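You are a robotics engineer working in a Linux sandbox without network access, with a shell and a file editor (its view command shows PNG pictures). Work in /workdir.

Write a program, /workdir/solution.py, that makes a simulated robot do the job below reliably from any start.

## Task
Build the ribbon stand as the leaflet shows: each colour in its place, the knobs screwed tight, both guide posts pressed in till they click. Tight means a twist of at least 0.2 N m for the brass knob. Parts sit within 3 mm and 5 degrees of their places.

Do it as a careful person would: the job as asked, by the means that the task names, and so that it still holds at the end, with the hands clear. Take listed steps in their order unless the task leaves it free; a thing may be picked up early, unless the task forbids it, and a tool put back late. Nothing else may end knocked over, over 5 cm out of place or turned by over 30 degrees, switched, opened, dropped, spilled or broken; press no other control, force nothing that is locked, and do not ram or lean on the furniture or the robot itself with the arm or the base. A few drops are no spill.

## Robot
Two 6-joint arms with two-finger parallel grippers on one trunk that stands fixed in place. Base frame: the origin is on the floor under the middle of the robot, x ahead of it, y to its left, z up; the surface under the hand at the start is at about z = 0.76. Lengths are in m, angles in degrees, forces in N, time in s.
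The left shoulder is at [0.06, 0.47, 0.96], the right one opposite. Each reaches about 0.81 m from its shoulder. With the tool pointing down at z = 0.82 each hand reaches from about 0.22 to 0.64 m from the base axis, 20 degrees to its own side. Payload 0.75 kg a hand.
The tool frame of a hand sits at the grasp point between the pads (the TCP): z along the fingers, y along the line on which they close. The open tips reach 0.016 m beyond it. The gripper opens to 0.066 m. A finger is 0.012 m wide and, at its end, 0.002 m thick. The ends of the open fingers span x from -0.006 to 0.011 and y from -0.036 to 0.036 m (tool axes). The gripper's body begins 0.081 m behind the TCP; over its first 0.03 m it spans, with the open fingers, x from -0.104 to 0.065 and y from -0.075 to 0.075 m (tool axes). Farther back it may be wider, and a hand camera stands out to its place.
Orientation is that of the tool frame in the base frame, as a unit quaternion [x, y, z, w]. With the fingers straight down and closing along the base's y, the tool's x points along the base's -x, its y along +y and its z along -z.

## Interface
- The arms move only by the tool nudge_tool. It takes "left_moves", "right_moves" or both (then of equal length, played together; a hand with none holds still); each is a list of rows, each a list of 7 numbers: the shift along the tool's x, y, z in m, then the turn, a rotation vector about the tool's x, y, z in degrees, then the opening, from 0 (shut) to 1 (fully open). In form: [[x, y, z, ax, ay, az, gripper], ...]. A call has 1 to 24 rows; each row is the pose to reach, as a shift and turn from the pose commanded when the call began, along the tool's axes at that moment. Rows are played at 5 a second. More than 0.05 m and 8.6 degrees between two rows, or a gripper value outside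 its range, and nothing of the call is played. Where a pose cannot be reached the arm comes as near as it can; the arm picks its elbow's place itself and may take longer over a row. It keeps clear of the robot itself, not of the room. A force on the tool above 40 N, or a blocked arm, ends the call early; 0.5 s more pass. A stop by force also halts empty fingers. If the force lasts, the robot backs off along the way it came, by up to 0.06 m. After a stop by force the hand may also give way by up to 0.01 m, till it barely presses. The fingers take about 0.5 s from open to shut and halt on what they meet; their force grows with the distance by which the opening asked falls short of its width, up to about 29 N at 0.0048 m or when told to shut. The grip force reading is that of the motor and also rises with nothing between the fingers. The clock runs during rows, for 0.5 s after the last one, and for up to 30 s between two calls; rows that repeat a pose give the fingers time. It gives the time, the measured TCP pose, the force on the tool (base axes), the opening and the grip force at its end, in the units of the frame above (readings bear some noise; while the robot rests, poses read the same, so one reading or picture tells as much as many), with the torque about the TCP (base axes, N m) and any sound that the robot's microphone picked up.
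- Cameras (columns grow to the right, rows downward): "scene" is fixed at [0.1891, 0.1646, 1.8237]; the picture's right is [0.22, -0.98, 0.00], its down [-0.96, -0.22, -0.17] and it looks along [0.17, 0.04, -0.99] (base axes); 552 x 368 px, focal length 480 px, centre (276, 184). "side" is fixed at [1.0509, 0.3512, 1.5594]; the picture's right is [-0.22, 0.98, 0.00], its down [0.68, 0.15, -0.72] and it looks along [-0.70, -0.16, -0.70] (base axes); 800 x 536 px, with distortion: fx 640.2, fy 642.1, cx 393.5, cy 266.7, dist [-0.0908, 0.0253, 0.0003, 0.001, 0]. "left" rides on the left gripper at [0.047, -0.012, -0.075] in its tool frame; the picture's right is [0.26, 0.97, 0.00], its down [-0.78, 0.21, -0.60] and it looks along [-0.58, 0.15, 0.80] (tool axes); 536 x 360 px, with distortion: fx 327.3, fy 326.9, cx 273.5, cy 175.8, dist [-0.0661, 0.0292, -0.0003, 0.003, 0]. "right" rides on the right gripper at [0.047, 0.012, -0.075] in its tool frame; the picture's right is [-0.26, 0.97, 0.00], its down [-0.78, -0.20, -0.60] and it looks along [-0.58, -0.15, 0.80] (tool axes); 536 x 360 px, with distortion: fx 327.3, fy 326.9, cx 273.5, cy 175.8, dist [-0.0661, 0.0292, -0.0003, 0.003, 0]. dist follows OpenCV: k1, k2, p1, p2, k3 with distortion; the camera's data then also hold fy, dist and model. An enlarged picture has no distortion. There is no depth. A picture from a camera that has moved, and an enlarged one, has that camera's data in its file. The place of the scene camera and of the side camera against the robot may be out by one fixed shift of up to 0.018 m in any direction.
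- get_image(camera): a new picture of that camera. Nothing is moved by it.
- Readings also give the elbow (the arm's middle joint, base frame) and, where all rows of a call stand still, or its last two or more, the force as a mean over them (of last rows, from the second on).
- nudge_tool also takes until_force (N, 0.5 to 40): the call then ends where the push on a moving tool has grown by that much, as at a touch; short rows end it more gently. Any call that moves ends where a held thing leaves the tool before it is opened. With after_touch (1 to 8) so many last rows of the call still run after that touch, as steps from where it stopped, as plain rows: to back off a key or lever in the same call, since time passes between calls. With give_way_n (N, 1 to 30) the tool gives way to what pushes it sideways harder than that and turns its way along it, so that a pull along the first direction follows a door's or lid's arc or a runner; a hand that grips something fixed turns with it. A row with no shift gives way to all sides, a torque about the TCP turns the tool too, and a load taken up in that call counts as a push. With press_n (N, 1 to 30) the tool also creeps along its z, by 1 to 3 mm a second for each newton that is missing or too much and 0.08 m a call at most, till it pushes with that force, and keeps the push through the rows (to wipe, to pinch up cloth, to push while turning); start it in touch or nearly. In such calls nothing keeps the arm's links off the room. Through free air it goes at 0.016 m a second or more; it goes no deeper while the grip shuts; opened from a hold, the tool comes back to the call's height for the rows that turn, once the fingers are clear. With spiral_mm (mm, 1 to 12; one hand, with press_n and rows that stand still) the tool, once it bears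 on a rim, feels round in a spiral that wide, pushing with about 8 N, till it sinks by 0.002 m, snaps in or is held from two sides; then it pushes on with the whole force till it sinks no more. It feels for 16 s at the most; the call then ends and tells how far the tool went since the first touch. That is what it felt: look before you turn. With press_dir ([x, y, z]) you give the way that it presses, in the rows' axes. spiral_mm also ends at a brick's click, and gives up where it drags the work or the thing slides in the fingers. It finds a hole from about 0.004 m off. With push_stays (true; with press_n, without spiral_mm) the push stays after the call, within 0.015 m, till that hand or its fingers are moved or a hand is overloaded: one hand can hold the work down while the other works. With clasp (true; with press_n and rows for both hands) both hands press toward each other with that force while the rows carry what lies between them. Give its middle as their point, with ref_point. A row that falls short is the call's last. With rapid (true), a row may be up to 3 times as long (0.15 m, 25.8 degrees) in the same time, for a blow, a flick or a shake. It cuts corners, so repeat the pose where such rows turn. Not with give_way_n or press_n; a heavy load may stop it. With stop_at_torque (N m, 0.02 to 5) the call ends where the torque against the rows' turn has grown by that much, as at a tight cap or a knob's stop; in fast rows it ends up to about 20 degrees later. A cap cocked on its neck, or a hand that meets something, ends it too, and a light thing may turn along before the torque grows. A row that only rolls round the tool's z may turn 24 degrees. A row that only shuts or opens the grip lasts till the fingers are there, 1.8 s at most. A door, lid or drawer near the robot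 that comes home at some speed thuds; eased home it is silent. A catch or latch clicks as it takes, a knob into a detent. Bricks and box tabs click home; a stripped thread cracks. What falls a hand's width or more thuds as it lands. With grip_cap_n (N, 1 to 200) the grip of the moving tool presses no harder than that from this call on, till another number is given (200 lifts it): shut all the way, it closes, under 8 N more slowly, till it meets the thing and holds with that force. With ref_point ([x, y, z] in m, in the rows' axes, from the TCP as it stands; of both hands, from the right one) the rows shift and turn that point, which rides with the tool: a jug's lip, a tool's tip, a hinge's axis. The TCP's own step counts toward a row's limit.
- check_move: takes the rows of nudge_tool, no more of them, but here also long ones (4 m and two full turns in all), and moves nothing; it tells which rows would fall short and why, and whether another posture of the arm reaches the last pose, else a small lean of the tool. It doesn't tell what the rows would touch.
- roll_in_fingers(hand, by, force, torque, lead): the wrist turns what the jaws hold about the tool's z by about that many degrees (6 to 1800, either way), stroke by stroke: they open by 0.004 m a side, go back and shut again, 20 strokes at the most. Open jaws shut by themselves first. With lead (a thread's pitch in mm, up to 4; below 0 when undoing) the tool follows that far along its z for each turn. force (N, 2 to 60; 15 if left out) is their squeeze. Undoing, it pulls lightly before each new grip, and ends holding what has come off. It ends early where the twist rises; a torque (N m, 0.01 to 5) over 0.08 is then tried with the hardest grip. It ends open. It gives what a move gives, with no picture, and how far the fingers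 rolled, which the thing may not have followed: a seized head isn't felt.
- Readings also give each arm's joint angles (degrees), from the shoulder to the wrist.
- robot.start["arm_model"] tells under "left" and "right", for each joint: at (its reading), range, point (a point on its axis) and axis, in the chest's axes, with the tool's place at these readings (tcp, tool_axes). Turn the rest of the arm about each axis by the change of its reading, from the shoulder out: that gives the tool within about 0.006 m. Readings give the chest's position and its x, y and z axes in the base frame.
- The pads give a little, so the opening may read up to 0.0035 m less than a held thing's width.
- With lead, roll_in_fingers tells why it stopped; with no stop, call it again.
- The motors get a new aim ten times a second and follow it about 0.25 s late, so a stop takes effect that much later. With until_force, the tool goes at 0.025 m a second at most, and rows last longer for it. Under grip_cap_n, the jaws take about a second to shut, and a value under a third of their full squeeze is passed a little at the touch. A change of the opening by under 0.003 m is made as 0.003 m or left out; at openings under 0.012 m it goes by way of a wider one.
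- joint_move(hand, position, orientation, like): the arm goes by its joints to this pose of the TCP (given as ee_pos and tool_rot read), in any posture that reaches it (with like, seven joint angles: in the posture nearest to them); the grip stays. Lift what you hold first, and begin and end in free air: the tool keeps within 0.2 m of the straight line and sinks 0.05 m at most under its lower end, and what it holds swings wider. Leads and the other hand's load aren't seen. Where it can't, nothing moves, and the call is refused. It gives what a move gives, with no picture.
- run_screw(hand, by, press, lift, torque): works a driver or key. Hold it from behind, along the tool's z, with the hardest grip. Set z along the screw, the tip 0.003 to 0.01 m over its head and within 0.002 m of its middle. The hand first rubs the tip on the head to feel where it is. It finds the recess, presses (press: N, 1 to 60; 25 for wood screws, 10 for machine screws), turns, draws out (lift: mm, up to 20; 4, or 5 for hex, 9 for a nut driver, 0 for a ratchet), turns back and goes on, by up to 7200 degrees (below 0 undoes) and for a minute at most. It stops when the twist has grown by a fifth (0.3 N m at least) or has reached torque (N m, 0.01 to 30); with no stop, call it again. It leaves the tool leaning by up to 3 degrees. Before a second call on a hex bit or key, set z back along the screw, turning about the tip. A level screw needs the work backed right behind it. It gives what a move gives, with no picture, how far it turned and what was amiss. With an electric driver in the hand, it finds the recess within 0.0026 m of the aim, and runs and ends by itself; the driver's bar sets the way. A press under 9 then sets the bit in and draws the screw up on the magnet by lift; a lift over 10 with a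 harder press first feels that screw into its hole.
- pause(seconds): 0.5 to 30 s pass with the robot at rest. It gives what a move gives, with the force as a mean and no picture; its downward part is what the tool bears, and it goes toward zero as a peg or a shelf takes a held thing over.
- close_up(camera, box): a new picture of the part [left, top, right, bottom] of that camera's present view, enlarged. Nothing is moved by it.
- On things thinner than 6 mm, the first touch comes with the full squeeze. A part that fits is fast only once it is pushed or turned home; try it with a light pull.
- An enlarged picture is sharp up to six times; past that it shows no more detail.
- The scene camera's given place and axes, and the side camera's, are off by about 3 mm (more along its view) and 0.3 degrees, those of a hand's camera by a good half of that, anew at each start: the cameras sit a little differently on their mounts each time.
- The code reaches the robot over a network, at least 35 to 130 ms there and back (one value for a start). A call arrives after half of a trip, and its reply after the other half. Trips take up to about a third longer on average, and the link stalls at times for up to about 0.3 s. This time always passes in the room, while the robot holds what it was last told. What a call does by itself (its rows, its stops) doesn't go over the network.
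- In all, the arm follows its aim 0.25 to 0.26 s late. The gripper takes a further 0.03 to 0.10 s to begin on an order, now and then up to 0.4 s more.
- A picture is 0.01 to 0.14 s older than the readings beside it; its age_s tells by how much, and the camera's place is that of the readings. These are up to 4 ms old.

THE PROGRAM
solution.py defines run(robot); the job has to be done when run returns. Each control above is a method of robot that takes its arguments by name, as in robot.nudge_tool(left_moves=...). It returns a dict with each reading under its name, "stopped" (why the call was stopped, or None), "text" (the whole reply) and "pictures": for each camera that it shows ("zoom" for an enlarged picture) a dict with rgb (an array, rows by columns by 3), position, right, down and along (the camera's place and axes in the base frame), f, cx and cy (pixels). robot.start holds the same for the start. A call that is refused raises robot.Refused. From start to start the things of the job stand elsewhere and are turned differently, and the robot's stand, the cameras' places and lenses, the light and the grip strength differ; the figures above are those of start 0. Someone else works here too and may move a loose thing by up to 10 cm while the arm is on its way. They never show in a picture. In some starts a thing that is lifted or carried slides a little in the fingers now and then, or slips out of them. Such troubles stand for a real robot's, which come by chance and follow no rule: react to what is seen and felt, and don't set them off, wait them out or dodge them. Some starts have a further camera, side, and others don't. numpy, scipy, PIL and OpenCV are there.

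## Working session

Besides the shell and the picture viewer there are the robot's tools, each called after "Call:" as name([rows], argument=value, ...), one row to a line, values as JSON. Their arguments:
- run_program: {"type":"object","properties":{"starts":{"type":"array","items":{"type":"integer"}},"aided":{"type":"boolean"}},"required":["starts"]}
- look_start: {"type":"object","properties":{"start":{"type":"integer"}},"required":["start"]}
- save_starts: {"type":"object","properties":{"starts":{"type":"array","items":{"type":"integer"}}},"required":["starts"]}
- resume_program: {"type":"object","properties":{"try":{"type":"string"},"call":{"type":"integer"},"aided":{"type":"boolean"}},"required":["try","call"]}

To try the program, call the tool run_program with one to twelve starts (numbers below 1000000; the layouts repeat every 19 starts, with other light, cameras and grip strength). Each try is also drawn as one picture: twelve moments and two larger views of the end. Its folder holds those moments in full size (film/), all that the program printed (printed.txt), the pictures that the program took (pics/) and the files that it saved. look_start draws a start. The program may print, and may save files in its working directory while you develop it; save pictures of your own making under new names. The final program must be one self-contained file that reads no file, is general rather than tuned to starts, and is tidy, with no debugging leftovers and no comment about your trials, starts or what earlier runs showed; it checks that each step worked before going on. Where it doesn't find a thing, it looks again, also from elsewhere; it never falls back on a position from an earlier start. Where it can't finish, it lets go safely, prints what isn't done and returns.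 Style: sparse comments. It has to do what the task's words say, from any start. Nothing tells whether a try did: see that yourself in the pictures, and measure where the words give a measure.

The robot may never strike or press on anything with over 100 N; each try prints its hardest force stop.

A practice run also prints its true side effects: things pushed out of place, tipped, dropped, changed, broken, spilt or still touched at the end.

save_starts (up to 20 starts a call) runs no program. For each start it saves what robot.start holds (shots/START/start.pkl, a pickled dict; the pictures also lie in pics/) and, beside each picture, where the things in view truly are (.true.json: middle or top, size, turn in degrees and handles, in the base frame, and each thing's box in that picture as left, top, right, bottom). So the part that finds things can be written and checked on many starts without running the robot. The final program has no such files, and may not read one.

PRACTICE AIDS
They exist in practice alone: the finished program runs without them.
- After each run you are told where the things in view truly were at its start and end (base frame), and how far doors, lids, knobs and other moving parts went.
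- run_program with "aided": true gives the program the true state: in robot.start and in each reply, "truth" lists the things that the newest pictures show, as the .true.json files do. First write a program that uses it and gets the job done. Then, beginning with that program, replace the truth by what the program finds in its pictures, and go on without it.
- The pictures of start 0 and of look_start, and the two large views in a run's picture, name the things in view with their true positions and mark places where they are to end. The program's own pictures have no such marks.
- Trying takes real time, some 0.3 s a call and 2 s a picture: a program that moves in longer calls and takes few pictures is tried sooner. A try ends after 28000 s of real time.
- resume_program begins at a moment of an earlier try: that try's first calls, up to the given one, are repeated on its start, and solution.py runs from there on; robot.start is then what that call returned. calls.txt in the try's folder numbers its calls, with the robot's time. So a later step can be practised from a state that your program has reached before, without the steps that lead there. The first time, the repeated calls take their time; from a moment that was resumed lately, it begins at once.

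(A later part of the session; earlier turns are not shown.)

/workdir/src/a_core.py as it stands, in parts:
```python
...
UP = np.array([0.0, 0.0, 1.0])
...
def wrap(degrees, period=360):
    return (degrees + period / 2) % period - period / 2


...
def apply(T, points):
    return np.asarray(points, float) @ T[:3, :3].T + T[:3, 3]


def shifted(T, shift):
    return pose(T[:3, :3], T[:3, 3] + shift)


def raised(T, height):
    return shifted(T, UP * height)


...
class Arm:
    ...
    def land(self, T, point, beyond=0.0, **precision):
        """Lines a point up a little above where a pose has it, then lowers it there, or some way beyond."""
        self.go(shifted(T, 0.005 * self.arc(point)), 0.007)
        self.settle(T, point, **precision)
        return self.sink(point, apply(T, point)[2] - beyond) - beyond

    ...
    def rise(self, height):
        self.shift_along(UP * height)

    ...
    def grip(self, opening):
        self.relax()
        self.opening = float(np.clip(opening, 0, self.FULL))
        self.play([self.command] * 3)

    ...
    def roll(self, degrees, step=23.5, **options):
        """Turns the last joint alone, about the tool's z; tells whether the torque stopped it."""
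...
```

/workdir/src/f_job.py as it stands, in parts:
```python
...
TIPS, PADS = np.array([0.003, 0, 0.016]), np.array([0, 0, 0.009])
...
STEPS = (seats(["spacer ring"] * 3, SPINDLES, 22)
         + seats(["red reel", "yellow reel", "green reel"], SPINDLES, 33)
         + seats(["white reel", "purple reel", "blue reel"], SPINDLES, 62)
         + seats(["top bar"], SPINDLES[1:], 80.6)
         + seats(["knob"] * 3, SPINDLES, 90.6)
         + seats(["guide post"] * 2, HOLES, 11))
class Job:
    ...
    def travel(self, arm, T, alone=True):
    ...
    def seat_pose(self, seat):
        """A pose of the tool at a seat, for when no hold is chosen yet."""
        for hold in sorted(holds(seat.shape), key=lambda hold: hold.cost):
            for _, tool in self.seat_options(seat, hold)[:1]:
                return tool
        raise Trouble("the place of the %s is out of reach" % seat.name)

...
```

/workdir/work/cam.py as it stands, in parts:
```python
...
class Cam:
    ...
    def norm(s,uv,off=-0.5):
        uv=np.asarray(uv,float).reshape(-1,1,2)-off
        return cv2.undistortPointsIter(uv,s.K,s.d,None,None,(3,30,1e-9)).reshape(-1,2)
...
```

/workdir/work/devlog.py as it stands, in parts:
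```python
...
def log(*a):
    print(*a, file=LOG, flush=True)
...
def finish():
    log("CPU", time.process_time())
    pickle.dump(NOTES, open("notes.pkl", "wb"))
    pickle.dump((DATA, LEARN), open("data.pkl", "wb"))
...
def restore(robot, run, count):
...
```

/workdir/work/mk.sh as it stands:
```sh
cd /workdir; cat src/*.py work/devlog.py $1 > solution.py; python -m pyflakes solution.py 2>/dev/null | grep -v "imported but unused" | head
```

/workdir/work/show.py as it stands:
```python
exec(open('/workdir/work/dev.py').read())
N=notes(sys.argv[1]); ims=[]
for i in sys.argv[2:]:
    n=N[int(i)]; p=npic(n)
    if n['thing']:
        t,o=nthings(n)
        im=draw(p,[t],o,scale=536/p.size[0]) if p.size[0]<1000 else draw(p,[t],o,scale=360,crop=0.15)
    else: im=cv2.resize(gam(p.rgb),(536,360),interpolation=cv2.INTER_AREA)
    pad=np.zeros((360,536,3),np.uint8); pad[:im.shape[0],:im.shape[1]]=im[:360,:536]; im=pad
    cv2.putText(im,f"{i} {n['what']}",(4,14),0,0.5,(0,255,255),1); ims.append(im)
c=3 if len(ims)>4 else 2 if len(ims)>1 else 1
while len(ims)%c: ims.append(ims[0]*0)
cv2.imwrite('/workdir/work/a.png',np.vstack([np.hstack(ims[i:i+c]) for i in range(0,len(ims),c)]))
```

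```bash
cd /workdir && for k in 1927 1928 1919; do grep -A1 -m1 "STEP guide" runs/027_start$k/log.txt | tail -1; done; cat > work/t5.py <<'E'
snapshot = lambda *a: None
def run(robot):
    t0 = robot.start["time_s"]
    run_, call = min((("027_start1927", 922, 1527.6), ("027_start1928", 1128, 1790), ("027_start1919", 900, 1400)), key=lambda r: abs(r[2] - t0))[:2]
    job, extra = restore(robot, RUN, CALL)
    arm = job.left; R = job.robot
    def truth(place):
        t = R.get_image(camera="scene").get("truth")
        base = [x["yaw"] for x in t if "base" in x["name"]]
        knob = [x["yaw"] for x in t if "knob" in x["name"] and np.linalg.norm(np.array(x["centre"]) - place) < 0.03]
        return base, knob
    try:
        for seat in STEPS[-5:-2]:
            put = job.seat_pose(seat)
            place = apply(job.world.base.T @ seat.T, UP * 0.016)
            arm.opening = 0.04
            job.travel(arm, raised(put, 0.03))
            arm.roll(-40 - arm.rolled)
            arm.land(shifted(arm.T, place - apply(arm.T, PADS)), PADS, tolerance=0.001)
            arm.grip(0)
            out = []
            log("KNOB", truth(place), 1000 * (apply(arm.T, PADS) - place))
            for k in range(12):
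                arm.roll(3)
                b, n = truth(place)
                out.append("%.2f/%s" % (arm.twist, int(wrap(n[0] - b[0])) if n and b else None))
                if arm.twist > 0.42: break
            log("   ", " ".join(out), truth(place))
            arm.grip(0.04); arm.rise(0.03)
    except Exception:
        log(traceback.format_exc())
    finish()
E
(echo 'RUN, CALL = "027_start1927", 922'; cat work/t5.py) > work/t.py; sh work/mk.sh work/t.py
```

```text
  SNAP 922 step 1527.6 cpu 64
  SNAP 1149 step 1803.4 cpu 65
  SNAP 908 step 1562.0 cpu 60
```

Call:
resume_program(try="027_start1927", call=922, aided=true)

```text
start 1927: the program ran to its end; ended at 1573 s after 55 calls; force stops 0; side effects: none; picture: runs/031_start1927/film.png
truly, at the start (base frame, m): ribbon stand base middle [0.412, 0.252, 0.808], turned 170.0 degrees; spacer ring middle [0.406, 0.608, 0.773], turned -150.0 degrees; wide red reel middle [0.432, 0.757, 0.774], turned -133.0 degrees; narrow white reel middle [0.497, 0.074, 0.776], turned -147.0 degrees; spacer ring middle [0.36, 0.552, 0.773], turned -32.0 degrees; wide yellow reel middle [0.32, 0.445, 0.782], turned 153.0 degrees; narrow purple reel middle [0.29, 0.075, 0.776], turned -101.0 degrees; spacer ring middle [0.401, 0.447, 0.773], turned -147.0 degrees; wide green reel middle [0.329, 0.683, 0.782], turned 66.0 degrees; narrow blue reel middle [0.377, -0.023, 0.776], turned -105.0 degrees; top bar middle [0.465, 0.546, 0.781], turned -96.0 degrees; brass knob middle [0.286, -0.129, 0.77], turned 85.0 degrees; brass knob middle [0.363, -0.087, 0.778], turned 20.0 degrees; brass knob middle [0.446, -0.003, 0.778], turned 108.0 degrees; guide post middle [0.258, -0.031, 0.773], turned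 -158.0 degrees; guide post middle [0.316, -0.047, 0.776], turned 49.0 degrees
truly, at the end (base frame, m): ribbon stand base middle [0.409, 0.254, 0.808], turned 170.0 degrees; spacer ring middle [0.326, 0.25, 0.787], turned 120.0 degrees; wide red reel middle [0.486, 0.222, 0.807], turned -178.0 degrees; narrow white reel middle [0.486, 0.222, 0.83], turned -132.0 degrees; spacer ring middle [0.487, 0.222, 0.787], turned -124.0 degrees; wide yellow reel middle [0.405, 0.236, 0.807], turned -177.0 degrees; narrow purple reel middle [0.405, 0.236, 0.83], turned 1.0 degrees; spacer ring middle [0.406, 0.236, 0.787], turned 153.0 degrees; wide green reel middle [0.325, 0.251, 0.807], turned 52.0 degrees; narrow blue reel middle [0.325, 0.25, 0.83], turned 60.0 degrees; top bar middle [0.405, 0.236, 0.845], turned 170.0 degrees; brass knob middle [0.325, 0.25, 0.86], turned 21.0 degrees; brass knob middle [0.406, 0.236, 0.86], turned -129.0 degrees; brass knob middle [0.487, 0.222, 0.86], turned 177.0 degrees; guide post middle [0.258, -0.03, 0.773], turned -172.0 degrees; guide post middle [0.316, -0.047, 0.776], turned 129.0 degrees
```

```bash
cd /workdir && grep -v "settled\|sunk" runs/031_start1927/log.txt | cut -c1-250
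```

```text
KNOB ([171.0], [178.0]) [ 0.34  0.25 -1.58]
    0.43/7 ([171.0], [178.0])
KNOB ([171.0], [-128.0]) [ 0.04  0.1  -0.89]
    0.34/61 0.33/61 0.30/61 0.35/62 0.46/61 ([170.0], [-129.0])
KNOB ([170.0], [22.0]) [ 1.12 -0.23  0.66]
    0.38/-148 0.34/-148 0.30/-148 0.34/-149 0.46/-149 ([170.0], [21.0])
CPU 1.65980576
```

```bash
cd /workdir && (echo 'RUN, CALL = "027_start1928", 1149'; cat work/t5.py) > work/t.py; sh work/mk.sh work/t.py; ls runs | tail -3
```

```text
029_start1928
030_start1928
031_start1927
```

Call:
resume_program(try="027_start1928", call=1149, aided=true)

```text
start 1928: the program ran to its end; ended at 1877 s after 105 calls; force stops 0; side effects: none; picture: runs/032_start1928/film.png
truly, at the start (base frame, m): ribbon stand base middle [0.464, 0.151, 0.808], turned 30.0 degrees; spacer ring middle [0.438, 0.565, 0.773], turned -90.0 degrees; wide red reel middle [0.488, 0.64, 0.779], turned -44.0 degrees; narrow white reel middle [0.513, -0.057, 0.776], turned -112.0 degrees; spacer ring middle [0.373, 0.674, 0.765], turned 86.0 degrees; wide yellow reel middle [0.392, 0.331, 0.782], turned -44.0 degrees; narrow purple reel middle [0.342, -0.057, 0.775], turned -109.0 degrees; spacer ring middle [0.447, 0.412, 0.773], turned -5.0 degrees; wide green reel middle [0.375, 0.522, 0.782], turned 88.0 degrees; narrow blue reel middle [0.428, -0.065, 0.776], turned -10.0 degrees; top bar middle [0.494, 0.475, 0.781], turned -90.0 degrees; brass knob middle [0.373, -0.168, 0.778], turned 62.0 degrees; brass knob middle [0.477, -0.181, 0.778], turned 45.0 degrees; brass knob middle [0.533, -0.195, 0.778], turned 5.0 degrees; guide post middle [0.342, -0.26, 0.768], turned 79.0 degrees; guide post middle [0.33, -0.124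, 0.771], turned -152.0 degrees
truly, at the end (base frame, m): ribbon stand base middle [0.46, 0.156, 0.808], turned 30.0 degrees; wide red reel middle [0.379, 0.13, 0.807], turned -103.0 degrees; narrow white reel middle [0.38, 0.131, 0.83], turned -37.0 degrees; spacer ring middle [0.38, 0.131, 0.787], turned 89.0 degrees; wide yellow reel middle [0.45, 0.171, 0.807], turned 94.0 degrees; narrow purple reel middle [0.45, 0.172, 0.83], turned 88.0 degrees; wide green reel middle [0.522, 0.211, 0.807], turned 150.0 degrees; narrow blue reel middle [0.522, 0.211, 0.83], turned 81.0 degrees; top bar middle [0.452, 0.171, 0.845], turned 30.0 degrees; brass knob middle [0.379, 0.131, 0.86], turned 42.0 degrees; brass knob middle [0.451, 0.171, 0.86], turned -145.0 degrees; brass knob middle [0.522, 0.212, 0.86], turned 154.0 degrees; guide post middle [0.342, -0.26, 0.768], turned 79.0 degrees; guide post middle [0.315, -0.134, 0.768], turned 27.0 degrees; ribbon stand leaflet middle [0.732, 0.12, 0.893], turned -87.0 degrees; wide reel board middle [0.42, 0.475, 0.768], turned -90.0 degrees
truly, parts that move: near front hook tab turns from 90 (shut) to 0 (open) degrees: 36 at the start, 36 to 36 on the way, 36 at the end; far lid corner tab turns from 90 (shut) to 0 (open) degrees: 0 at the start, 0 to 0 on the way, 0 at the end
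```

```bash
cd /workdir && grep -v "settled\|sunk" runs/$(ls runs | tail -1)/log.txt | cut -c1-250
```

```text
KNOB ([30.0], [43.0]) [-0.27  0.68  0.82]
    0.18/13 0.25/13 0.30/13 0.37/13 0.29/13 0.34/13 0.29/13 0.24/13 0.21/12 0.26/12 0.36/12 0.42/12 ([30.0], [42.0])
KNOB ([30.0], [-140.0]) [-0.66  0.83 -0.04]
    0.34/-171 0.35/-172 0.30/-173 0.25/-173 0.27/-173 0.26/-173 0.19/-174 0.28/-174 0.26/-174 0.37/-174 0.35/-175 0.29/-175 ([30.0], [-145.0])
KNOB ([30.0], [157.0]) [ 1.19  0.41 -0.16]
    0.36/127 0.35/127 0.36/126 0.36/126 0.30/126 0.22/126 0.20/125 0.27/125 0.36/125 0.38/125 0.38/125 0.35/124 ([30.0], [154.0])
CPU 1.76370194
```

```bash
cd /workdir && head -40 runs/027_start1934/log.txt | cut -c1-230; python3 work/show.py 027_start1934 0 1 2 3 4 5
```

```text
calibration 4543 0.55 [ -0.15  -0.06  -0.07   1.99  -1.98   2.05  -0.09   0.99  -2.46  -0.29   0.12   0.08  -0.05   0.26  -0.02  -1.5   -0.24   0.22   2.2    1.24   1.3    2.27   1.66  -3.13
  -0.08   0.1    0.06   0.05  -0.26   0.02   2.53  -6.15 -10.09   0.58  -0.09  -0.59   0.7 ]
  #0 survey
  found base 0.75 [458.38 301.43 808.54]
  found spacer ring [('0.69', [457.0, 473.0, 773.0], '1.00'), ('0.68', [432.0, 817.0, 765.0], '1.00'), ('0.39', [454.0, 739.0, 766.0], '0.96'), ('0.14', [484.0, 424.0, 766.0], '1.00'), ('0.13', [208.0, 7.0, 766.0], '1.00')]
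  found spacer ring [('0.34', [458.0, 740.0, 769.0], '0.93'), ('0.13', [413.0, 746.0, 765.0], '0.98'), ('0.02', [479.0, 710.0, 773.0], '0.99')]
  #1 examined spacer ring 0.77 [0.76 0.8  0.74] [456. 738. 772.] 0.22 [0. 0. 0.] [0. 0. 0.] 
  #2 examined spacer ring 0.77 [0.76 0.8  0.74] [456. 738. 772.] 0.22 [0. 0. 0.] [0. 0. 0.] 
  #3 examined spacer ring 0.17 [0.18 0.19 0.16] [413. 746. 764.] 0.61 [0. 0. 0.] [0. 0. 0.] 
  found red reel [('0.66', [444.0, 667.0, 782.0], '1.00'), ('0.01', [471.0, 87.0, 780.0], '1.00')]
  found yellow reel [('0.68', [382.0, 502.0, 782.0], '1.00'), ('0.25', [486.0, 910.0, 775.0], '0.94')]
  found green reel [('0.65', [357.0, 675.0, 781.0], '1.00'), ('0.02', [576.0, 97.0, 775.0], '0.98')]
  found white reel [('0.45', [577.0, 96.0, 769.0], '0.99'), ('0.31', [470.0, 84.0, 775.0], '1.00')]
  found white reel [('0.26', [472.0, 84.0, 776.0], '1.00')]
  #4 examined white reel 0.74 [0.8  0.8  0.79] [472.  84. 776.] 0.11 [0. 0. 0.] [0. 0. 0.] 
  #5 examined white reel 0.73 [0.8  0.8  0.79] [472.  84. 776.] 0.11 [0. 0. 0.] [0. 0. 0.] 
  found purple reel [('0.70', [364.0, 133.0, 770.0], '0.98'), ('0.02', [577.0, 96.0, 769.0], '0.99')]
  found blue reel [('0.02', [577.0, 96.0, 769.0], '0.99')]
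  found top bar [('0.65', [513.0, 591.0, 781.0], '1.00'), ('0.22', [522.0, 544.0, 781.0], '1.00')]
  found knob [('0.67', [348.0, -5.0, 777.0], '1.00'), ('0.67', [416.0, -2.0, 778.0], '1.00'), ('0.56', [331.0, -82.0, 770.0], '1.00'), ('0.27', [405.0, 928.0, 771.0], '1.00')]
  found guide post [('0.34', [407.0, -97.0, 768.0], '0.04'), ('0.32', [534.0, -46.0, 775.0], '0.03'), ('0.20', [527.0, -22.0, 776.0], '0.01'), ('0.19', [513.0, -150.0, 768.0], '0.20'), ('0.14', [385.0, -90.0, 768.0], '-0.06')]
  found guide post [('0.32', [408.0, -96.0, 769.0], '-0.04'), ('0.23', [387.0, -87.0, 767.0], '-0.09'), ('0.02', [404.0, -43.0, 797.0], '0.98'), ('0.00', [498.0, -46.0, 799.0], '0.98')]
  #6 examined guide post 0.53 [0.58 0.49 0.56] [408. -96. 769.] 0.31 [0. 0. 0.] [0. 0. 0.] 
  #7 examined guide post 0.46 [0.58 0.49 0.43] [408. -97. 769.] 0.31 [0. 0. 0.] [0. 0. 0.] 
  #8 examined guide post 0.46 [0.54 0.53 0.4 ] [397. -95. 766.] 0.29 [0. 0. 0.] [0. 0. 0.] 
  found guide post [('0.12', [513.0, -157.0, 768.0], '-0.01'), ('0.00', [407.0, -45.0, 797.0], '1.00'), ('0.00', [497.0, -45.0, 797.0], '1.00')]
  #9 examined guide post 0.32 [0.31 0.33 0.3 ] [ 511. -149.  767.] 0.15 [0. 0. 0.] [0. 0. 0.] 
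  #10 examined guide post 0.33 [0.37 0.32 0.35] [ 514. -157.  768.] 0.15 [0. 0. 0.] [0. 0. 0.] 
STEP spacer ring False
  SNAP 137 step 281.6 cpu 32
  plan 0 1.3
  #11 fit base 0.76 [ 0.2 -0.1  1.6] [-0.1  0.2 -0.1] 
  #12 fit spacer ring 0.88 [ 1.6 -0.9  0.1] [-2.2 -1.3 -0. ] 
  #13 fit yellow reel nan [ 0.8 -0.9  0.2] [-0.   0.3  0. ] 
  #14 fit top bar 0.71 [ 1.3 -0.2  0.2] [ 0.1 -1.   0.3] 
  #15 fit spacer ring 0.90 [-0.3  0.6  0.9] [0.3 0.1 0. ] 
    settled 1 [-0.54 -0.13] above -0.1 askew -0.10
    settled 1 [-0.61  0.11] above 7.2 askew -0.20
    sunk 1 above 0.5 beyond 0.02 [-5.2 -0.3  3.2]
  gripped 0.0323 33.0 [-1.52  0.64 -0.28]
```

View /workdir/work/a.png

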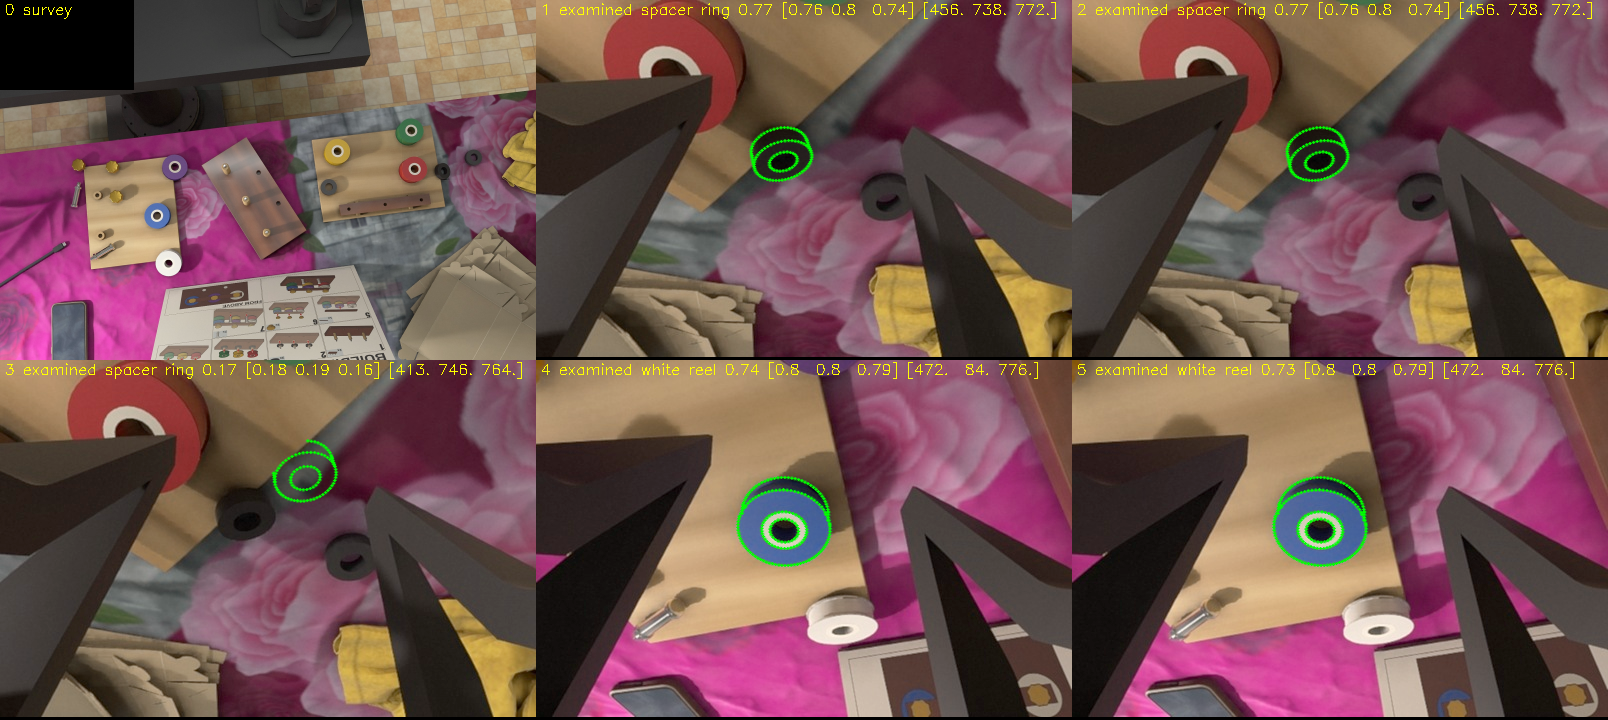

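```bash
cd /workdir && grep -n -B14 -A50 -m1 "held thing left" runs/027_start1920/log.txt | grep -v "settled\|sunk" | cut -c1-215 | head -70; grep -n -B8 "TROUBLE a pose" runs/027_start1920/log.txt runs/027_start1925/log.txt | cut -c1-200
```

```text
569-  #155 fit base 0.77 [ 0.1  0.2 -0. ] [-0.   0.1 -0. ] 
570-  #156 fit guide post 0.77 [-0.   0.2 -0.2] [-0.6  0.4 -0. ] 
571-  seat [ 0.11  0.21 -0.16] 0.7
572-STEP guide post False
573-  SNAP 1094 step 1802.3 cpu 65
574-  plan None inf
575-  handover 90 0.0
576-  #157 fit guide post 0.54 [ 1.1  2.2 -1.3] [ 0.  -0.7 -0.7] 
577-  #158 fit guide post 0.61 [-0.1  0.2  0.1] [ 0.  -0.3 -0.5] 
581-  gripped 0.0111 28.3 [-0.38  0.36 -1.84]
582-  #159 held guide post 0.58 [-0.  -0.2  0.8] [ 0.  -0.1 -0.3] G [-20.7  -0.2  12. ] [ 1.   -0.    0.01] w 10.8
583:  HEARD 1117 1841.7 ['stopped in row 4 (right hand): the held thing left the tool; the commanded pose is now the measured one'] {}
584-TROUBLE the right arm was stopped: stopped in row 4 (right hand): the held thing left the tool; the commanded pose is now the measured one
585-  #160 survey
586-  #161 fit base 0.77 [ 0.1 -0.8 -1.8] [0.  0.1 0.1] 
587-STEP guide post True
588-  SNAP 1140 step 1857.1 cpu 71
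589-  #162 fit base 0.86 [-1.4  0.   1.9] [-0.1  0.1 -0.2] 
590-  #163 examined guide post 0.12 [0.19 0.14 0.2 ] [562. 212. 803.] 0.01 [0. 0. 0.] [0. 0. 0.] 
591-  found guide post [('0.37', [451.0, -115.0, 779.0], '0.00'), ('0.27', [430.0, -118.0, 800.0], '-0.95'), ('0.26', [399.0, 167.0, 868.0], '-0.97'), ('0.24', [424.0, 160.0, 869.0], '1.00'), ('0.23', [413.0, 192.0,
592-  found guide post [('0.24', [440.0, -119.0, 779.0], '-0.00'), ('0.20', [429.0, -123.0, 800.0], '-1.00'), ('0.18', [457.0, -113.0, 779.0], '-0.05'), ('0.11', [450.0, -116.0, 797.0], '0.99'), ('0.01', [437.0, -14
593-  #164 examined guide post 0.50 [0.54 0.47 0.53] [ 450. -115.  779.] 0.28 [0. 0. 0.] [0. 0. 0.] 
594-  #165 examined guide post 0.44 [0.48 0.42 0.46] [ 440. -119.  779.] 0.26 [0. 0. 0.] [0. 0. 0.] 
595-  #166 examined guide post 0.27 [0.42 0.17 0.38] [ 432. -122.  799.] 0.25 [0. 0. 0.] [0. 0. 0.] 
596-  #167 examined guide post 0.50 [0.54 0.48 0.52] [ 450. -115.  779.] 0.27 [0. 0. 0.] [0. 0. 0.] 
597-  plan None inf
598-  handover 90 1.5
599-  #168 fit guide post 0.08 [ 4.3 -1.9  0.5] [-0.5  1.3  0.6] 
600-TROUBLE the guide post is not where it was seen
601-  #169 survey
602-  #170 fit base 0.77 [ 1.5  0.1 -1.6] [0.  0.  0.1] 
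603-STEP guide post True
604-  SNAP 1186 step 1935.7 cpu 81
605-  #171 fit base 0.88 [-1.5 -0.5  1.5] [-0.1  0.  -0. ] 
606-  #172 examined guide post 0.12 [0.21 0.12 0.2 ] [562. 214. 803.] 0.01 [0. 0. 0.] [0. 0. 0.] 
607-  found guide post [('0.29', [520.0, -92.0, 778.0], '-0.01'), ('0.28', [400.0, 166.0, 869.0], '0.99'), ('0.27', [401.0, 187.0, 869.0], '0.99'), ('0.24', [424.0, 160.0, 869.0], '1.00'), ('0.22', [413.0, 192.0, 84
608-  found guide post [('0.25', [398.0, 169.0, 872.0], '1.00'), ('0.20', [422.0, 158.0, 852.0], '0.08'), ('0.19', [404.0, 168.0, 849.0], '0.19'), ('0.16', [406.0, 193.0, 850.0], '0.09'), ('0.09', [412.0, 214.0, 793
609-  #173 examined guide post 0.22 [0.36 0.1  0.33] [400. 168. 869.] 0.42 [0. 0. 0.] [0. 0. 0.] 
610-  #174 examined guide post 0.21 [0.4  0.09 0.32] [397. 170. 872.] 0.43 [0. 0. 0.] [0. 0. 0.] 
611-  #175 examined guide post 0.24 [0.3  0.19 0.29] [421. 158. 853.] 0.44 [0. 0. 0.] [0. 0. 0.] 
612-  #176 examined guide post 0.21 [0.35 0.14 0.29] [405. 169. 850.] 0.36 [0. 0. 0.] [0. 0. 0.] 
613-  found guide post [('0.23', [392.0, 176.0, 870.0], '0.98'), ('0.20', [405.0, 167.0, 851.0], '-0.01'), ('0.19', [420.0, 160.0, 850.0], '0.01'), ('0.18', [407.0, 194.0, 849.0], '0.05'), ('0.00', [454.0, -141.0, 8
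614-  #177 examined guide post 0.20 [0.4  0.13 0.31] [404. 180. 871.] 0.11 [0. 0. 0.] [0. 0. 0.] 
615-  #178 examined guide post 0.23 [0.4  0.09 0.37] [391. 177. 874.] 0.37 [0. 0. 0.] [0. 0. 0.] 
616-  #179 examined guide post 0.23 [0.32 0.15 0.31] [405. 168. 851.] 0.41 [0. 0. 0.] [0. 0. 0.] 
617-  #180 examined guide post 0.25 [0.29 0.26 0.25] [421. 163. 848.] 0.38 [0. 0. 0.] [0. 0. 0.] 
618-  found guide post [('0.53', [212.0, 73.0, 791.0], '0.99'), ('0.29', [520.0, -92.0, 778.0], '-0.01'), ('0.28', [400.0, 166.0, 869.0], '0.99'), ('0.24', [424.0, 160.0, 869.0], '1.00'), ('0.22', [413.0, 192.0, 849
619-  found guide post [('0.00', [454.0, -141.0, 801.0], '1.00'), ('0.00', [544.0, -142.0, 801.0], '1.00')]
620-  #181 examined guide post 0.14 [0.21 0.21 0.19] [208.  75. 789.] 0.01 [0. 0. 0.] [0. 0. 0.] 
621-  found guide post [('0.24', [398.0, 169.0, 873.0], '1.00'), ('0.20', [405.0, 169.0, 849.0], '0.21'), ('0.17', [406.0, 192.0, 849.0], '0.11'), ('0.16', [420.0, 155.0, 851.0], '-0.00'), ('0.15', [391.0, 199.0, 86
622-  #182 examined guide post 0.22 [0.38 0.09 0.35] [400. 168. 868.] 0.41 [0. 0. 0.] [0. 0. 0.] 
623-  #183 examined guide post 0.19 [0.41 0.09 0.29] [398. 171. 873.] 0.40 [0. 0. 0.] [0. 0. 0.] 
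624-  #184 examined guide post 0.23 [0.37 0.13 0.32] [405. 168. 850.] 0.33 [0. 0. 0.] [0. 0. 0.] 
625-  #185 examined guide post 0.29 [0.39 0.2  0.39] [405. 190. 853.] 0.28 [0. 0. 0.] [0. 0. 0.] 
626-  found guide post [('0.18', [297.0, -259.0, 771.0], '0.12'), ('0.12', [311.0, -262.0, 792.0], '1.00'), ('0.09', [272.0, -222.0, 793.0], '0.98'), ('0.00', [543.0, -141.0, 801.0], '0.99'), ('0.00', [454.0, -141.0
627-  found guide post [('0.04', [297.0, -184.0, 791.0], '-1.00'), ('0.01', [456.0, -152.0, 812.0], '0.98'), ('0.00', [544.0, -142.0, 801.0], '1.00')]
628-  found guide post [('0.03', [336.0, 80.0, 792.0], '0.95'), ('0.00', [454.0, -141.0, 801.0], '1.00'), ('0.00', [544.0, -142.0, 801.0], '1.00')]
629-  found guide post [('0.15', [519.0, -91.0, 781.0], '-0.01'), ('0.02', [434.0, -132.0, 812.0], '0.95'), ('0.01', [263.0, 24.0, 792.0], '-0.99'), ('0.01', [454.0, -141.0, 800.0], '1.00'), ('0.01', [434.0, -117.0,
630-  found guide post [('0.01', [537.0, 196.0, 813.0], '-0.97'), ('0.01', [582.0, 34.0, 771.0], '-0.22'), ('0.00', [544.0, 36.0, 772.0], '-0.01'), ('0.00', [454.0, -141.0, 801.0], '1.00'), ('0.00', [544.0, -142.0, 
631-  found guide post [('0.10', [510.0, -96.0, 779.0], '0.02'), ('0.09', [680.0, -245.0, 769.0], '0.01'), ('0.08', [558.0, -246.0, 771.0], '0.16'), ('0.07', [540.0, -213.0, 792.0], '0.96'), ('0.02', [451.0, -132.0,
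632-  found guide post [('0.16', [323.0, -195.0, 792.0], '1.00'), ('0.12', [323.0, -183.0, 772.0], '-0.06'), ('0.12', [518.0, -89.0, 779.0], '0.16'), ('0.02', [442.0, -147.0, 811.0], '-0.95'), ('0.00', [516.0, -131.
633-  found guide post [('0.00', [454.0, -141.0, 801.0], '1.00'), ('0.00', [544.0, -142.0, 801.0], '1.00')]
runs/027_start1920/log.txt-826-  found guide post [('0.21', [403.0, 185.0, 849.0], '-0.17'), ('0.20', [404.0, 192.0, 867.0], '-0.96'), ('0.20', [404.0, 162.0, 847.0], '0.03'), ('0.17', [387.0, 182.0, 
runs/027_start1920/log.txt-827-  found guide post [('0.29', [511.0, -97.0, 777.0], '0.01'), ('0.17', [527.0, -90.0, 779.0], '-0.06'), ('0.08', [496.0, -87.0, 799.0], '0.97'), ('0.07', [522.0, -107.0, 
runs/027_start1920/log.txt-828-  found guide post [('0.24', [518.0, -92.0, 781.0], '0.02'), ('0.16', [492.0, -103.0, 800.0], '1.00'), ('0.08', [521.0, -91.0, 798.0], '-1.00'), ('0.03', [447.0, -141.0,
runs/027_start1920/log.txt-829-  #254 examined guide post 0.36 [0.4  0.39 0.32] [509. -95. 779.] 0.21 [0. 0. 0.] [0. 0. 0.] 
runs/027_start1920/log.txt-830-  #255 examined guide post 0.47 [0.51 0.44 0.51] [519. -92. 780.] 0.22 [0. 0. 0.] [0. 0. 0.] 
runs/027_start1920/log.txt-831-  #256 examined guide post 0.20 [0.41 0.12 0.27] [ 492. -103.  798.] 0.16 [0. 0. 0.] [0. 0. 0.] 
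runs/027_start1920/log.txt-832-  plan None inf
runs/027_start1920/log.txt-833-  handover -90 5.6
runs/027_start1920/log.txt:834:TROUBLE a pose is out of reach
--
runs/027_start1925/log.txt-190-  seat [-0.43  0.35  1.72] 0.4
runs/027_start1925/log.txt-191-STEP purple reel False
runs/027_start1925/log.txt-192-  SNAP 363 step 590.5 cpu 41
runs/027_start1925/log.txt-193-  plan -10 1.1
runs/027_start1925/log.txt-194-  #67 fit purple reel 0.84 [0.5 2.4 3.7] [11.9  0.6 -0. ] 
runs/027_start1925/log.txt-195-  #68 fit knob 0.68 [-0.7  1.5 -0.4] [ 0.3 -0.8  1.6] 
runs/027_start1925/log.txt-196-  #69 fit guide post 0.79 [-0.1  0.9  0.2] [ 0.5 -0.2  0.1] 
runs/027_start1925/log.txt-197-  #70 fit guide post nan [0. 0. 0.] [0. 0. 0.] 
runs/027_start1925/log.txt:198:TROUBLE a pose is out of reach
```

```bash
cd /workdir && python3 work/show.py 027_start1920 159 160 164 168 169 255; grep -n -B5 -A30 -m1 "held thing left" runs/027_start1925/log.txt | grep -v "settled\|sunk" | cut -c1-200
```

```text
265-  gripped 0.0233 33.6 [-0.99 -0.49 -1.01]
266-  #100 held top bar 0.69 [ 0.  -0.3  0.1] [ 0.  -0.2  0. ] G [ 4.2 -0.5 17.6] [-0.01  0.03 -1.  ] w 23.3
267-  SNAP 505 fetched 801.5 cpu 53
268:  HEARD 506 803.5 ['stopped in row 4 (left hand): the held thing left the tool; the commanded pose is now the measured one'] {}
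269-TROUBLE the left arm was stopped: stopped in row 4 (left hand): the held thing left the tool; the commanded pose is now the measured one
270-  #101 survey
271-  #102 fit base 0.80 [ 0.2 -0.  -0.6] [-0.1 -0.1  0.1] 
272-STEP top bar True
273-  SNAP 526 step 815.2 cpu 55
274-  #103 fit base 0.74 [-0.2 -0.2  0.3] [-0.2  0.1 -0.1] 
275-  #104 examined top bar 0.22 [0.32 0.26 0.25] [479. 204. 842.] 0.08 [0. 0. 0.] [0. 0. 0.] 
276-  found knob [('0.61', [458.0, -178.0, 767.0], '1.00')]
277-  #105 examined knob 0.70 [0.74 0.68 0.71] [ 457. -179.  768.] 0.65 [0. 0. 0.] [0. 0. 0.] 
278-  #106 examined knob 0.70 [0.75 0.68 0.71] [ 457. -178.  768.] 0.65 [0. 0. 0.] [0. 0. 0.] 
279-  found top bar [('0.61', [486.0, 526.0, 771.0], '0.07'), ('0.45', [486.0, 479.0, 771.0], '-0.07'), ('0.11', [472.0, 529.0, 762.0], '1.00')]
280-  found top bar [('0.17', [488.0, 505.0, 769.0], '-0.01'), ('0.17', [610.0, 585.0, 770.0], '1.00'), ('0.16', [490.0, 574.0, 767.0], '-0.01'), ('0.08', [488.0, 535.0, 765.0], '1.00')]
281-  #107 examined top bar 0.55 [0.88 0.9  0.52] [485. 526. 772.] 0.04 [0. 0. 0.] [0. 0. 0.] 
282-  #108 examined top bar 0.55 [0.87 0.89 0.53] [485. 505. 771.] 0.04 [0. 0. 0.] [0. 0. 0.] 
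283-  #109 examined top bar 0.14 [0.27 0.   0.28] [611. 579. 772.] 0.41 [0. 0. 0.] [0. 0. 0.] 
284-  #110 examined top bar 0.44 [0.8  0.68 0.44] [487. 574. 770.] 0.04 [0. 0. 0.] [0. 0. 0.] 
285-  plan None inf
286-TROUBLE there is no way to take the top bar
287-  #111 survey
288-  #112 fit base 0.84 [ 0.2  0.2 -0.8] [-0.  -0.1  0.1] 
289-STEP top bar True
290-  SNAP 575 step 904.0 cpu 68
291-  #113 fit base 0.70 [-0.1 -0.3  0.7] [ 0.   0.1 -0.1] 
292-  #114 examined top bar 0.22 [0.32 0.26 0.25] [488. 204. 847.] 0.08 [0. 0. 0.] [0. 0. 0.] 
293-  found knob [('0.57', [458.0, -178.0, 767.0], '1.00')]
294-  #115 examined knob 0.68 [0.71 0.68 0.68] [ 457. -178.  768.] 0.65 [0. 0. 0.] [0. 0. 0.] 
295-  #116 examined knob 0.68 [0.71 0.68 0.67] [ 457. -178.  768.] 0.65 [0. 0. 0.] [0. 0. 0.] 
296-  found top bar [('0.21', [605.0, 592.0, 769.0], '0.99'), ('0.20', [487.0, 488.0, 768.0], '-0.01'), ('0.17', [494.0, 557.0, 763.0], '0.10'), ('0.12', [489.0, 522.0, 764.0], '0.99')]
297-  #117 examined top bar 0.52 [0.59 0.89 0.4 ] [485. 504. 772.] 0.05 [0. 0. 0.] [0. 0. 0.] 
298-  #118 examined top bar 0.28 [0.33 0.24 0.33] [600. 592. 768.] 0.31 [0. 0. 0.] [0. 0. 0.] 
```

View /workdir/work/a.png

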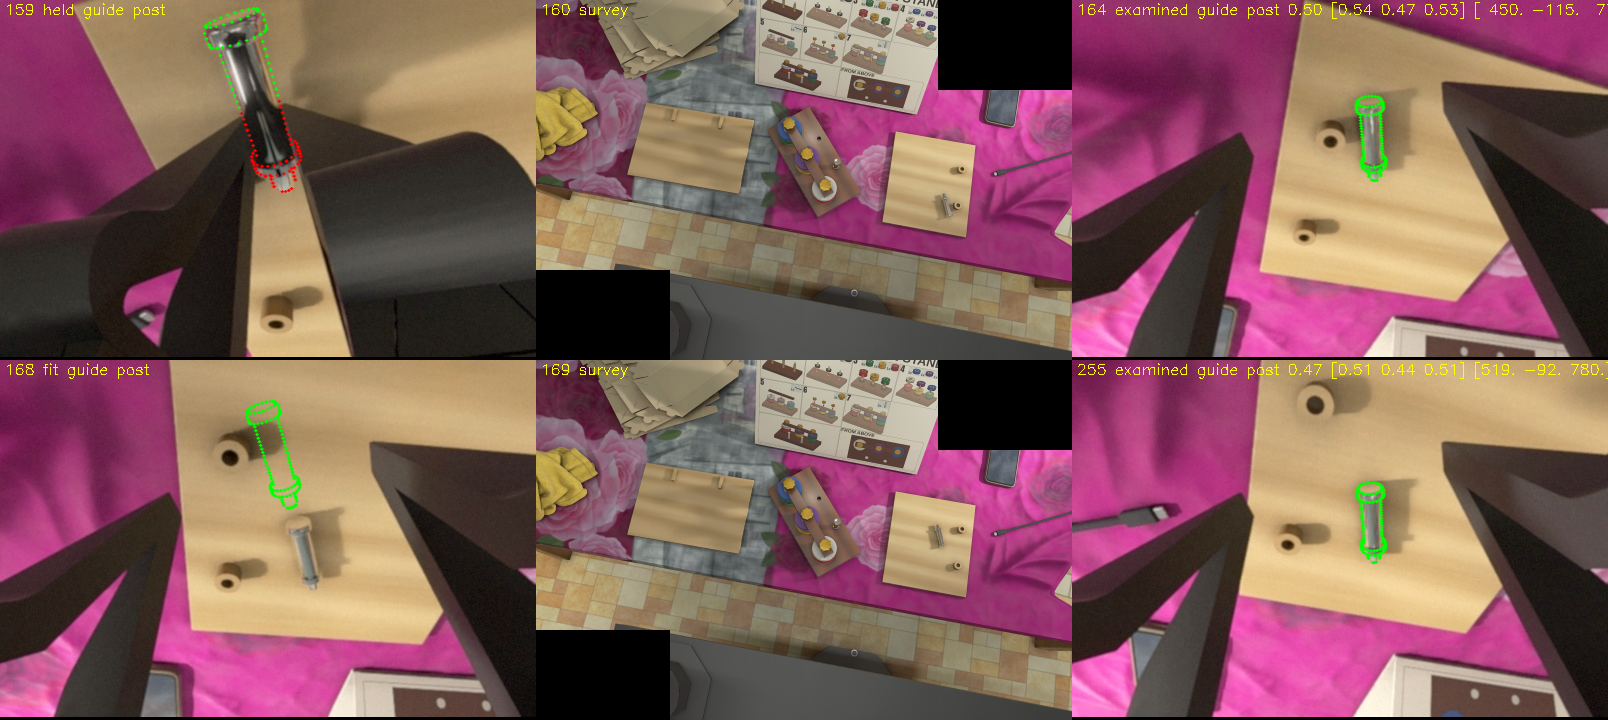

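```bash
cd /workdir && grep -n -B9 "TROUBLE the fingers" runs/027_start1931/log.txt runs/027_start1923/log.txt | grep "fit knob\|sunk\|relay\|plan" | cut -c10-160 | head -20; grep -n -B26 "TROUBLE the guide post does not" runs/027_start1923/log.txt | cut -c1-160; grep -n -B12 "TROUBLE no knob" runs/027_start1923/log.txt | cut -c1-160 | head -5;  grep -n -B16 "TROUBLE the knob is not in its" runs/027_start1940/log.txt | cut -c1-160
```

```text
start1931/log.txt-509-  plan None inf
start1931/log.txt-510-  relay right -45 13.4 [305.    -0.   764.27] [0. 0. 1.]
start1931/log.txt-511-  #164 fit knob 0.60 [ 1.4 -0.1 -0.1] [ 0.5  0.9 -0.6] 
start1931/log.txt-513-  #166 fit knob 0.60 [0.5 0.2 0.7] [-0.3  0.2 -0.8] 
start1931/log.txt-516-    sunk 1 above 5.9 beyond 0.55 [-5.6 -5.2 13.3]
start1931/log.txt-538-  plan None inf
start1931/log.txt-539-  relay right 45 15.5 [335.    -0.   764.27] [0. 0. 1.]
start1931/log.txt-540-  #182 fit knob 0.71 [ 2.3 -0.8  1.5] [-5.8  1.1 -2.8] 
start1931/log.txt-542-  #184 fit knob 0.70 [-0.7 -0.5  0.4] [-0.8  0.2 -2.3] 
start1931/log.txt-545-    sunk 1 above 6.0 beyond 0.63 [-5.8 -5.  14.4]
start1931/log.txt-565-  plan None inf
start1931/log.txt-566-  relay right -45 17.6 [320.    -0.   764.27] [0. 0. 1.]
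start1931/log.txt-567-  #198 fit knob 0.65 [ 1.6 -0.  -0.3] [-0.1  1.3  2.2] 
start1931/log.txt-569-  #200 fit knob 0.70 [0.4 0.8 0.9] [-0.2 -1.1 -3.3] 
start1931/log.txt-572-    sunk 1 above 6.4 beyond 0.69 [-5.2 -5.6 14.8]
start1931/log.txt-594-  plan None inf
start1931/log.txt-595-  relay right 45 17.5 [335.    -0.   764.27] [0. 0. 1.]
start1931/log.txt-596-  #216 fit knob 0.76 [ 1.4 -0.5  1.2] [-1.3  2.8 -3.1] 
start1931/log.txt-598-  #218 fit knob 0.74 [ 0.3 -0.3  0.4] [-0.3 -0.4 -1. ] 
start1931/log.txt-601-    sunk 1 above 5.7 beyond 0.67 [-2.7 -3.   8.7]
658-    settled 2 [-0.19 -0.08] above 5.1 askew 0.31
659-    sunk 1 above -0.4 beyond -0.07 [-1.1  4.6  1.3]
660-  gripped 0.0143 [0.6  0.73 0.51]
661-    slid 0.5687296103078379 0.6406532096299296
662-  #217 held guide post 0.64 [1.  0.7 3.2] [-0.6  7.5  0.1] G [ 6.2  0.4 64.5] [-0.12 -0.01 -0.99] w 14.3
663-  SNAP 1183 fetched 2069.0 cpu 125
664-  #218 held guide post 0.68 [-0.3  0.   0.6] [-0.1 -0.3  0. ] G [ 5.8  0.5 65.2] [-0.11 -0.02 -0.99] w 14.3
665-  #219 fit base 0.88 [0.2 0.1 0.1] [-0. -0.  0.] 
666-    settled 2 [ 0.02 -0.13] above 5.0 askew 0.06
667-    sunk 1 above 9.7 beyond 1.19 [-2.5  3.1 13.7]
668-  entered -0.8 [ 2.61  0.11 10.23]
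669-  #220 held guide post 0.65 [ 0.2  0.  -0.3] [ 0.1  0.6 -0. ] G [ 6.3  0.5 64.9] [-0.12 -0.01 -0.99] w 14.3
670-  #221 fit base 0.89 [-0.2 -0.  -0. ] [-0. -0.  0.] 
671-    settled 2 [-0.23  0.09] above 7.4 askew 0.18
672-    sunk 1 above 9.9 beyond 1.13 [-3.8  2.9 12.6]
673-  entered -0.6 [ 0.47  0.83 10.38]
674-  #222 held guide post 0.66 [ 0.1  0.  -0.1] [ 0.2  0.2 -0.1] G [ 6.5  0.4 64.7] [-0.13 -0.01 -0.99] w 14.3
675-  #223 fit base 0.80 [-0.2 -0.1 -0. ] [-0. -0.  0.] 
676-    settled 5 [-0.07 -0.66] above 5.9 askew 0.41
677-    sunk 1 above 9.3 beyond 1.33 [-4.7  2.8 14.7]
678-  entered -1.2 [ 1.3  -0.71  9.81]
679-  #224 held guide post 0.65 [-0.2  0.  -0.1] [-0.   0.4 -0. ] G [ 6.5  0.4 64.6] [-0.13 -0.01 -0.99] w 14.5
680-  #225 fit base 0.87 [ 0.2  0.1 -0. ] [-0. -0.  0.] 
681-    settled 3 [0.04 0.21] above 5.2 askew 0.02
682-    sunk 1 above 8.7 beyond 1.10 [-3.6  3.  13.9]
683-  entered -1.8 [2.41 0.16 9.23]
684:TROUBLE the guide post does not go in
516-    tighten j6 145.2 lag 1.59 twist 0.21 w 26.2 [ 3.  -2.3  9.4]
517-    tighten j6 147.2 lag 1.58 twist 0.21 w 26.2 [ 3.  -2.2  8.6]
518-    tighten j6 148.8 lag 2.01 twist 0.27 w 26.2 [ 3.7 -2.3  9.8]
519-    tighten j6 150.8 lag 2.03 twist 0.34 w 26.2 [ 3.6 -2.5  9.4]
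520-    tighten j6 152.7 lag 2.15 twist 0.38 w 26.2 [ 3.  -1.5 11.1]
363-    regrip [-0.01  0.48  1.71]
364-    settled 0 [-0.01  0.48] above -0.0 askew 0.00
365-    push [-2.4  1.7  1.1] [402.05 260.22 858.26] 
366-    push [-4.8  2.3  3. ] [402.12 260.63 857.48] 
367-    push [ 2.  -0.4 11. ] [402.22 260.73 857.37] 
368-  HEARD 632 1011.0 ['stopped in row 13 (left hand): the torque grew by the amount asked; the commanded pose is now the measured one'] {}
369-    push [ 3.8 -1.9  6.8] [400.45 265.38 855.86] 
370-    push [ 5.2 -2.9 10.5] [400.46 265.37 855.74] 
371-    push [ 3.7 -1.7  9.2] [400.39 265.35 855.75] 
372-    push [ 1.9 -2.2 11.9] [400.38 265.36 855.75] 
373-    tighten j6 42.3 lag 2.28 twist 0.31 w 24.1 [ 0.9 -1.  11.3]
374-    tighten j6 43.8 lag 2.80 twist 0.44 w 24.1 [ 2.4 -1.7 12.4]
375-    stroke twist 0.44 w 24.1 [ 2.4 -1.7 12.4]
376-  #114 fit base 0.79 [-0.9  2.8 -0.3] [-0.  -0.   2.3] 
377-  #115 fit knob 0.72 [0.2 0.1 3.6] [  0.2   0.2 -16.3] 
378-  seat [-0.2  -0.19  3.58] 0.3
379:TROUBLE the knob is not in its place
```

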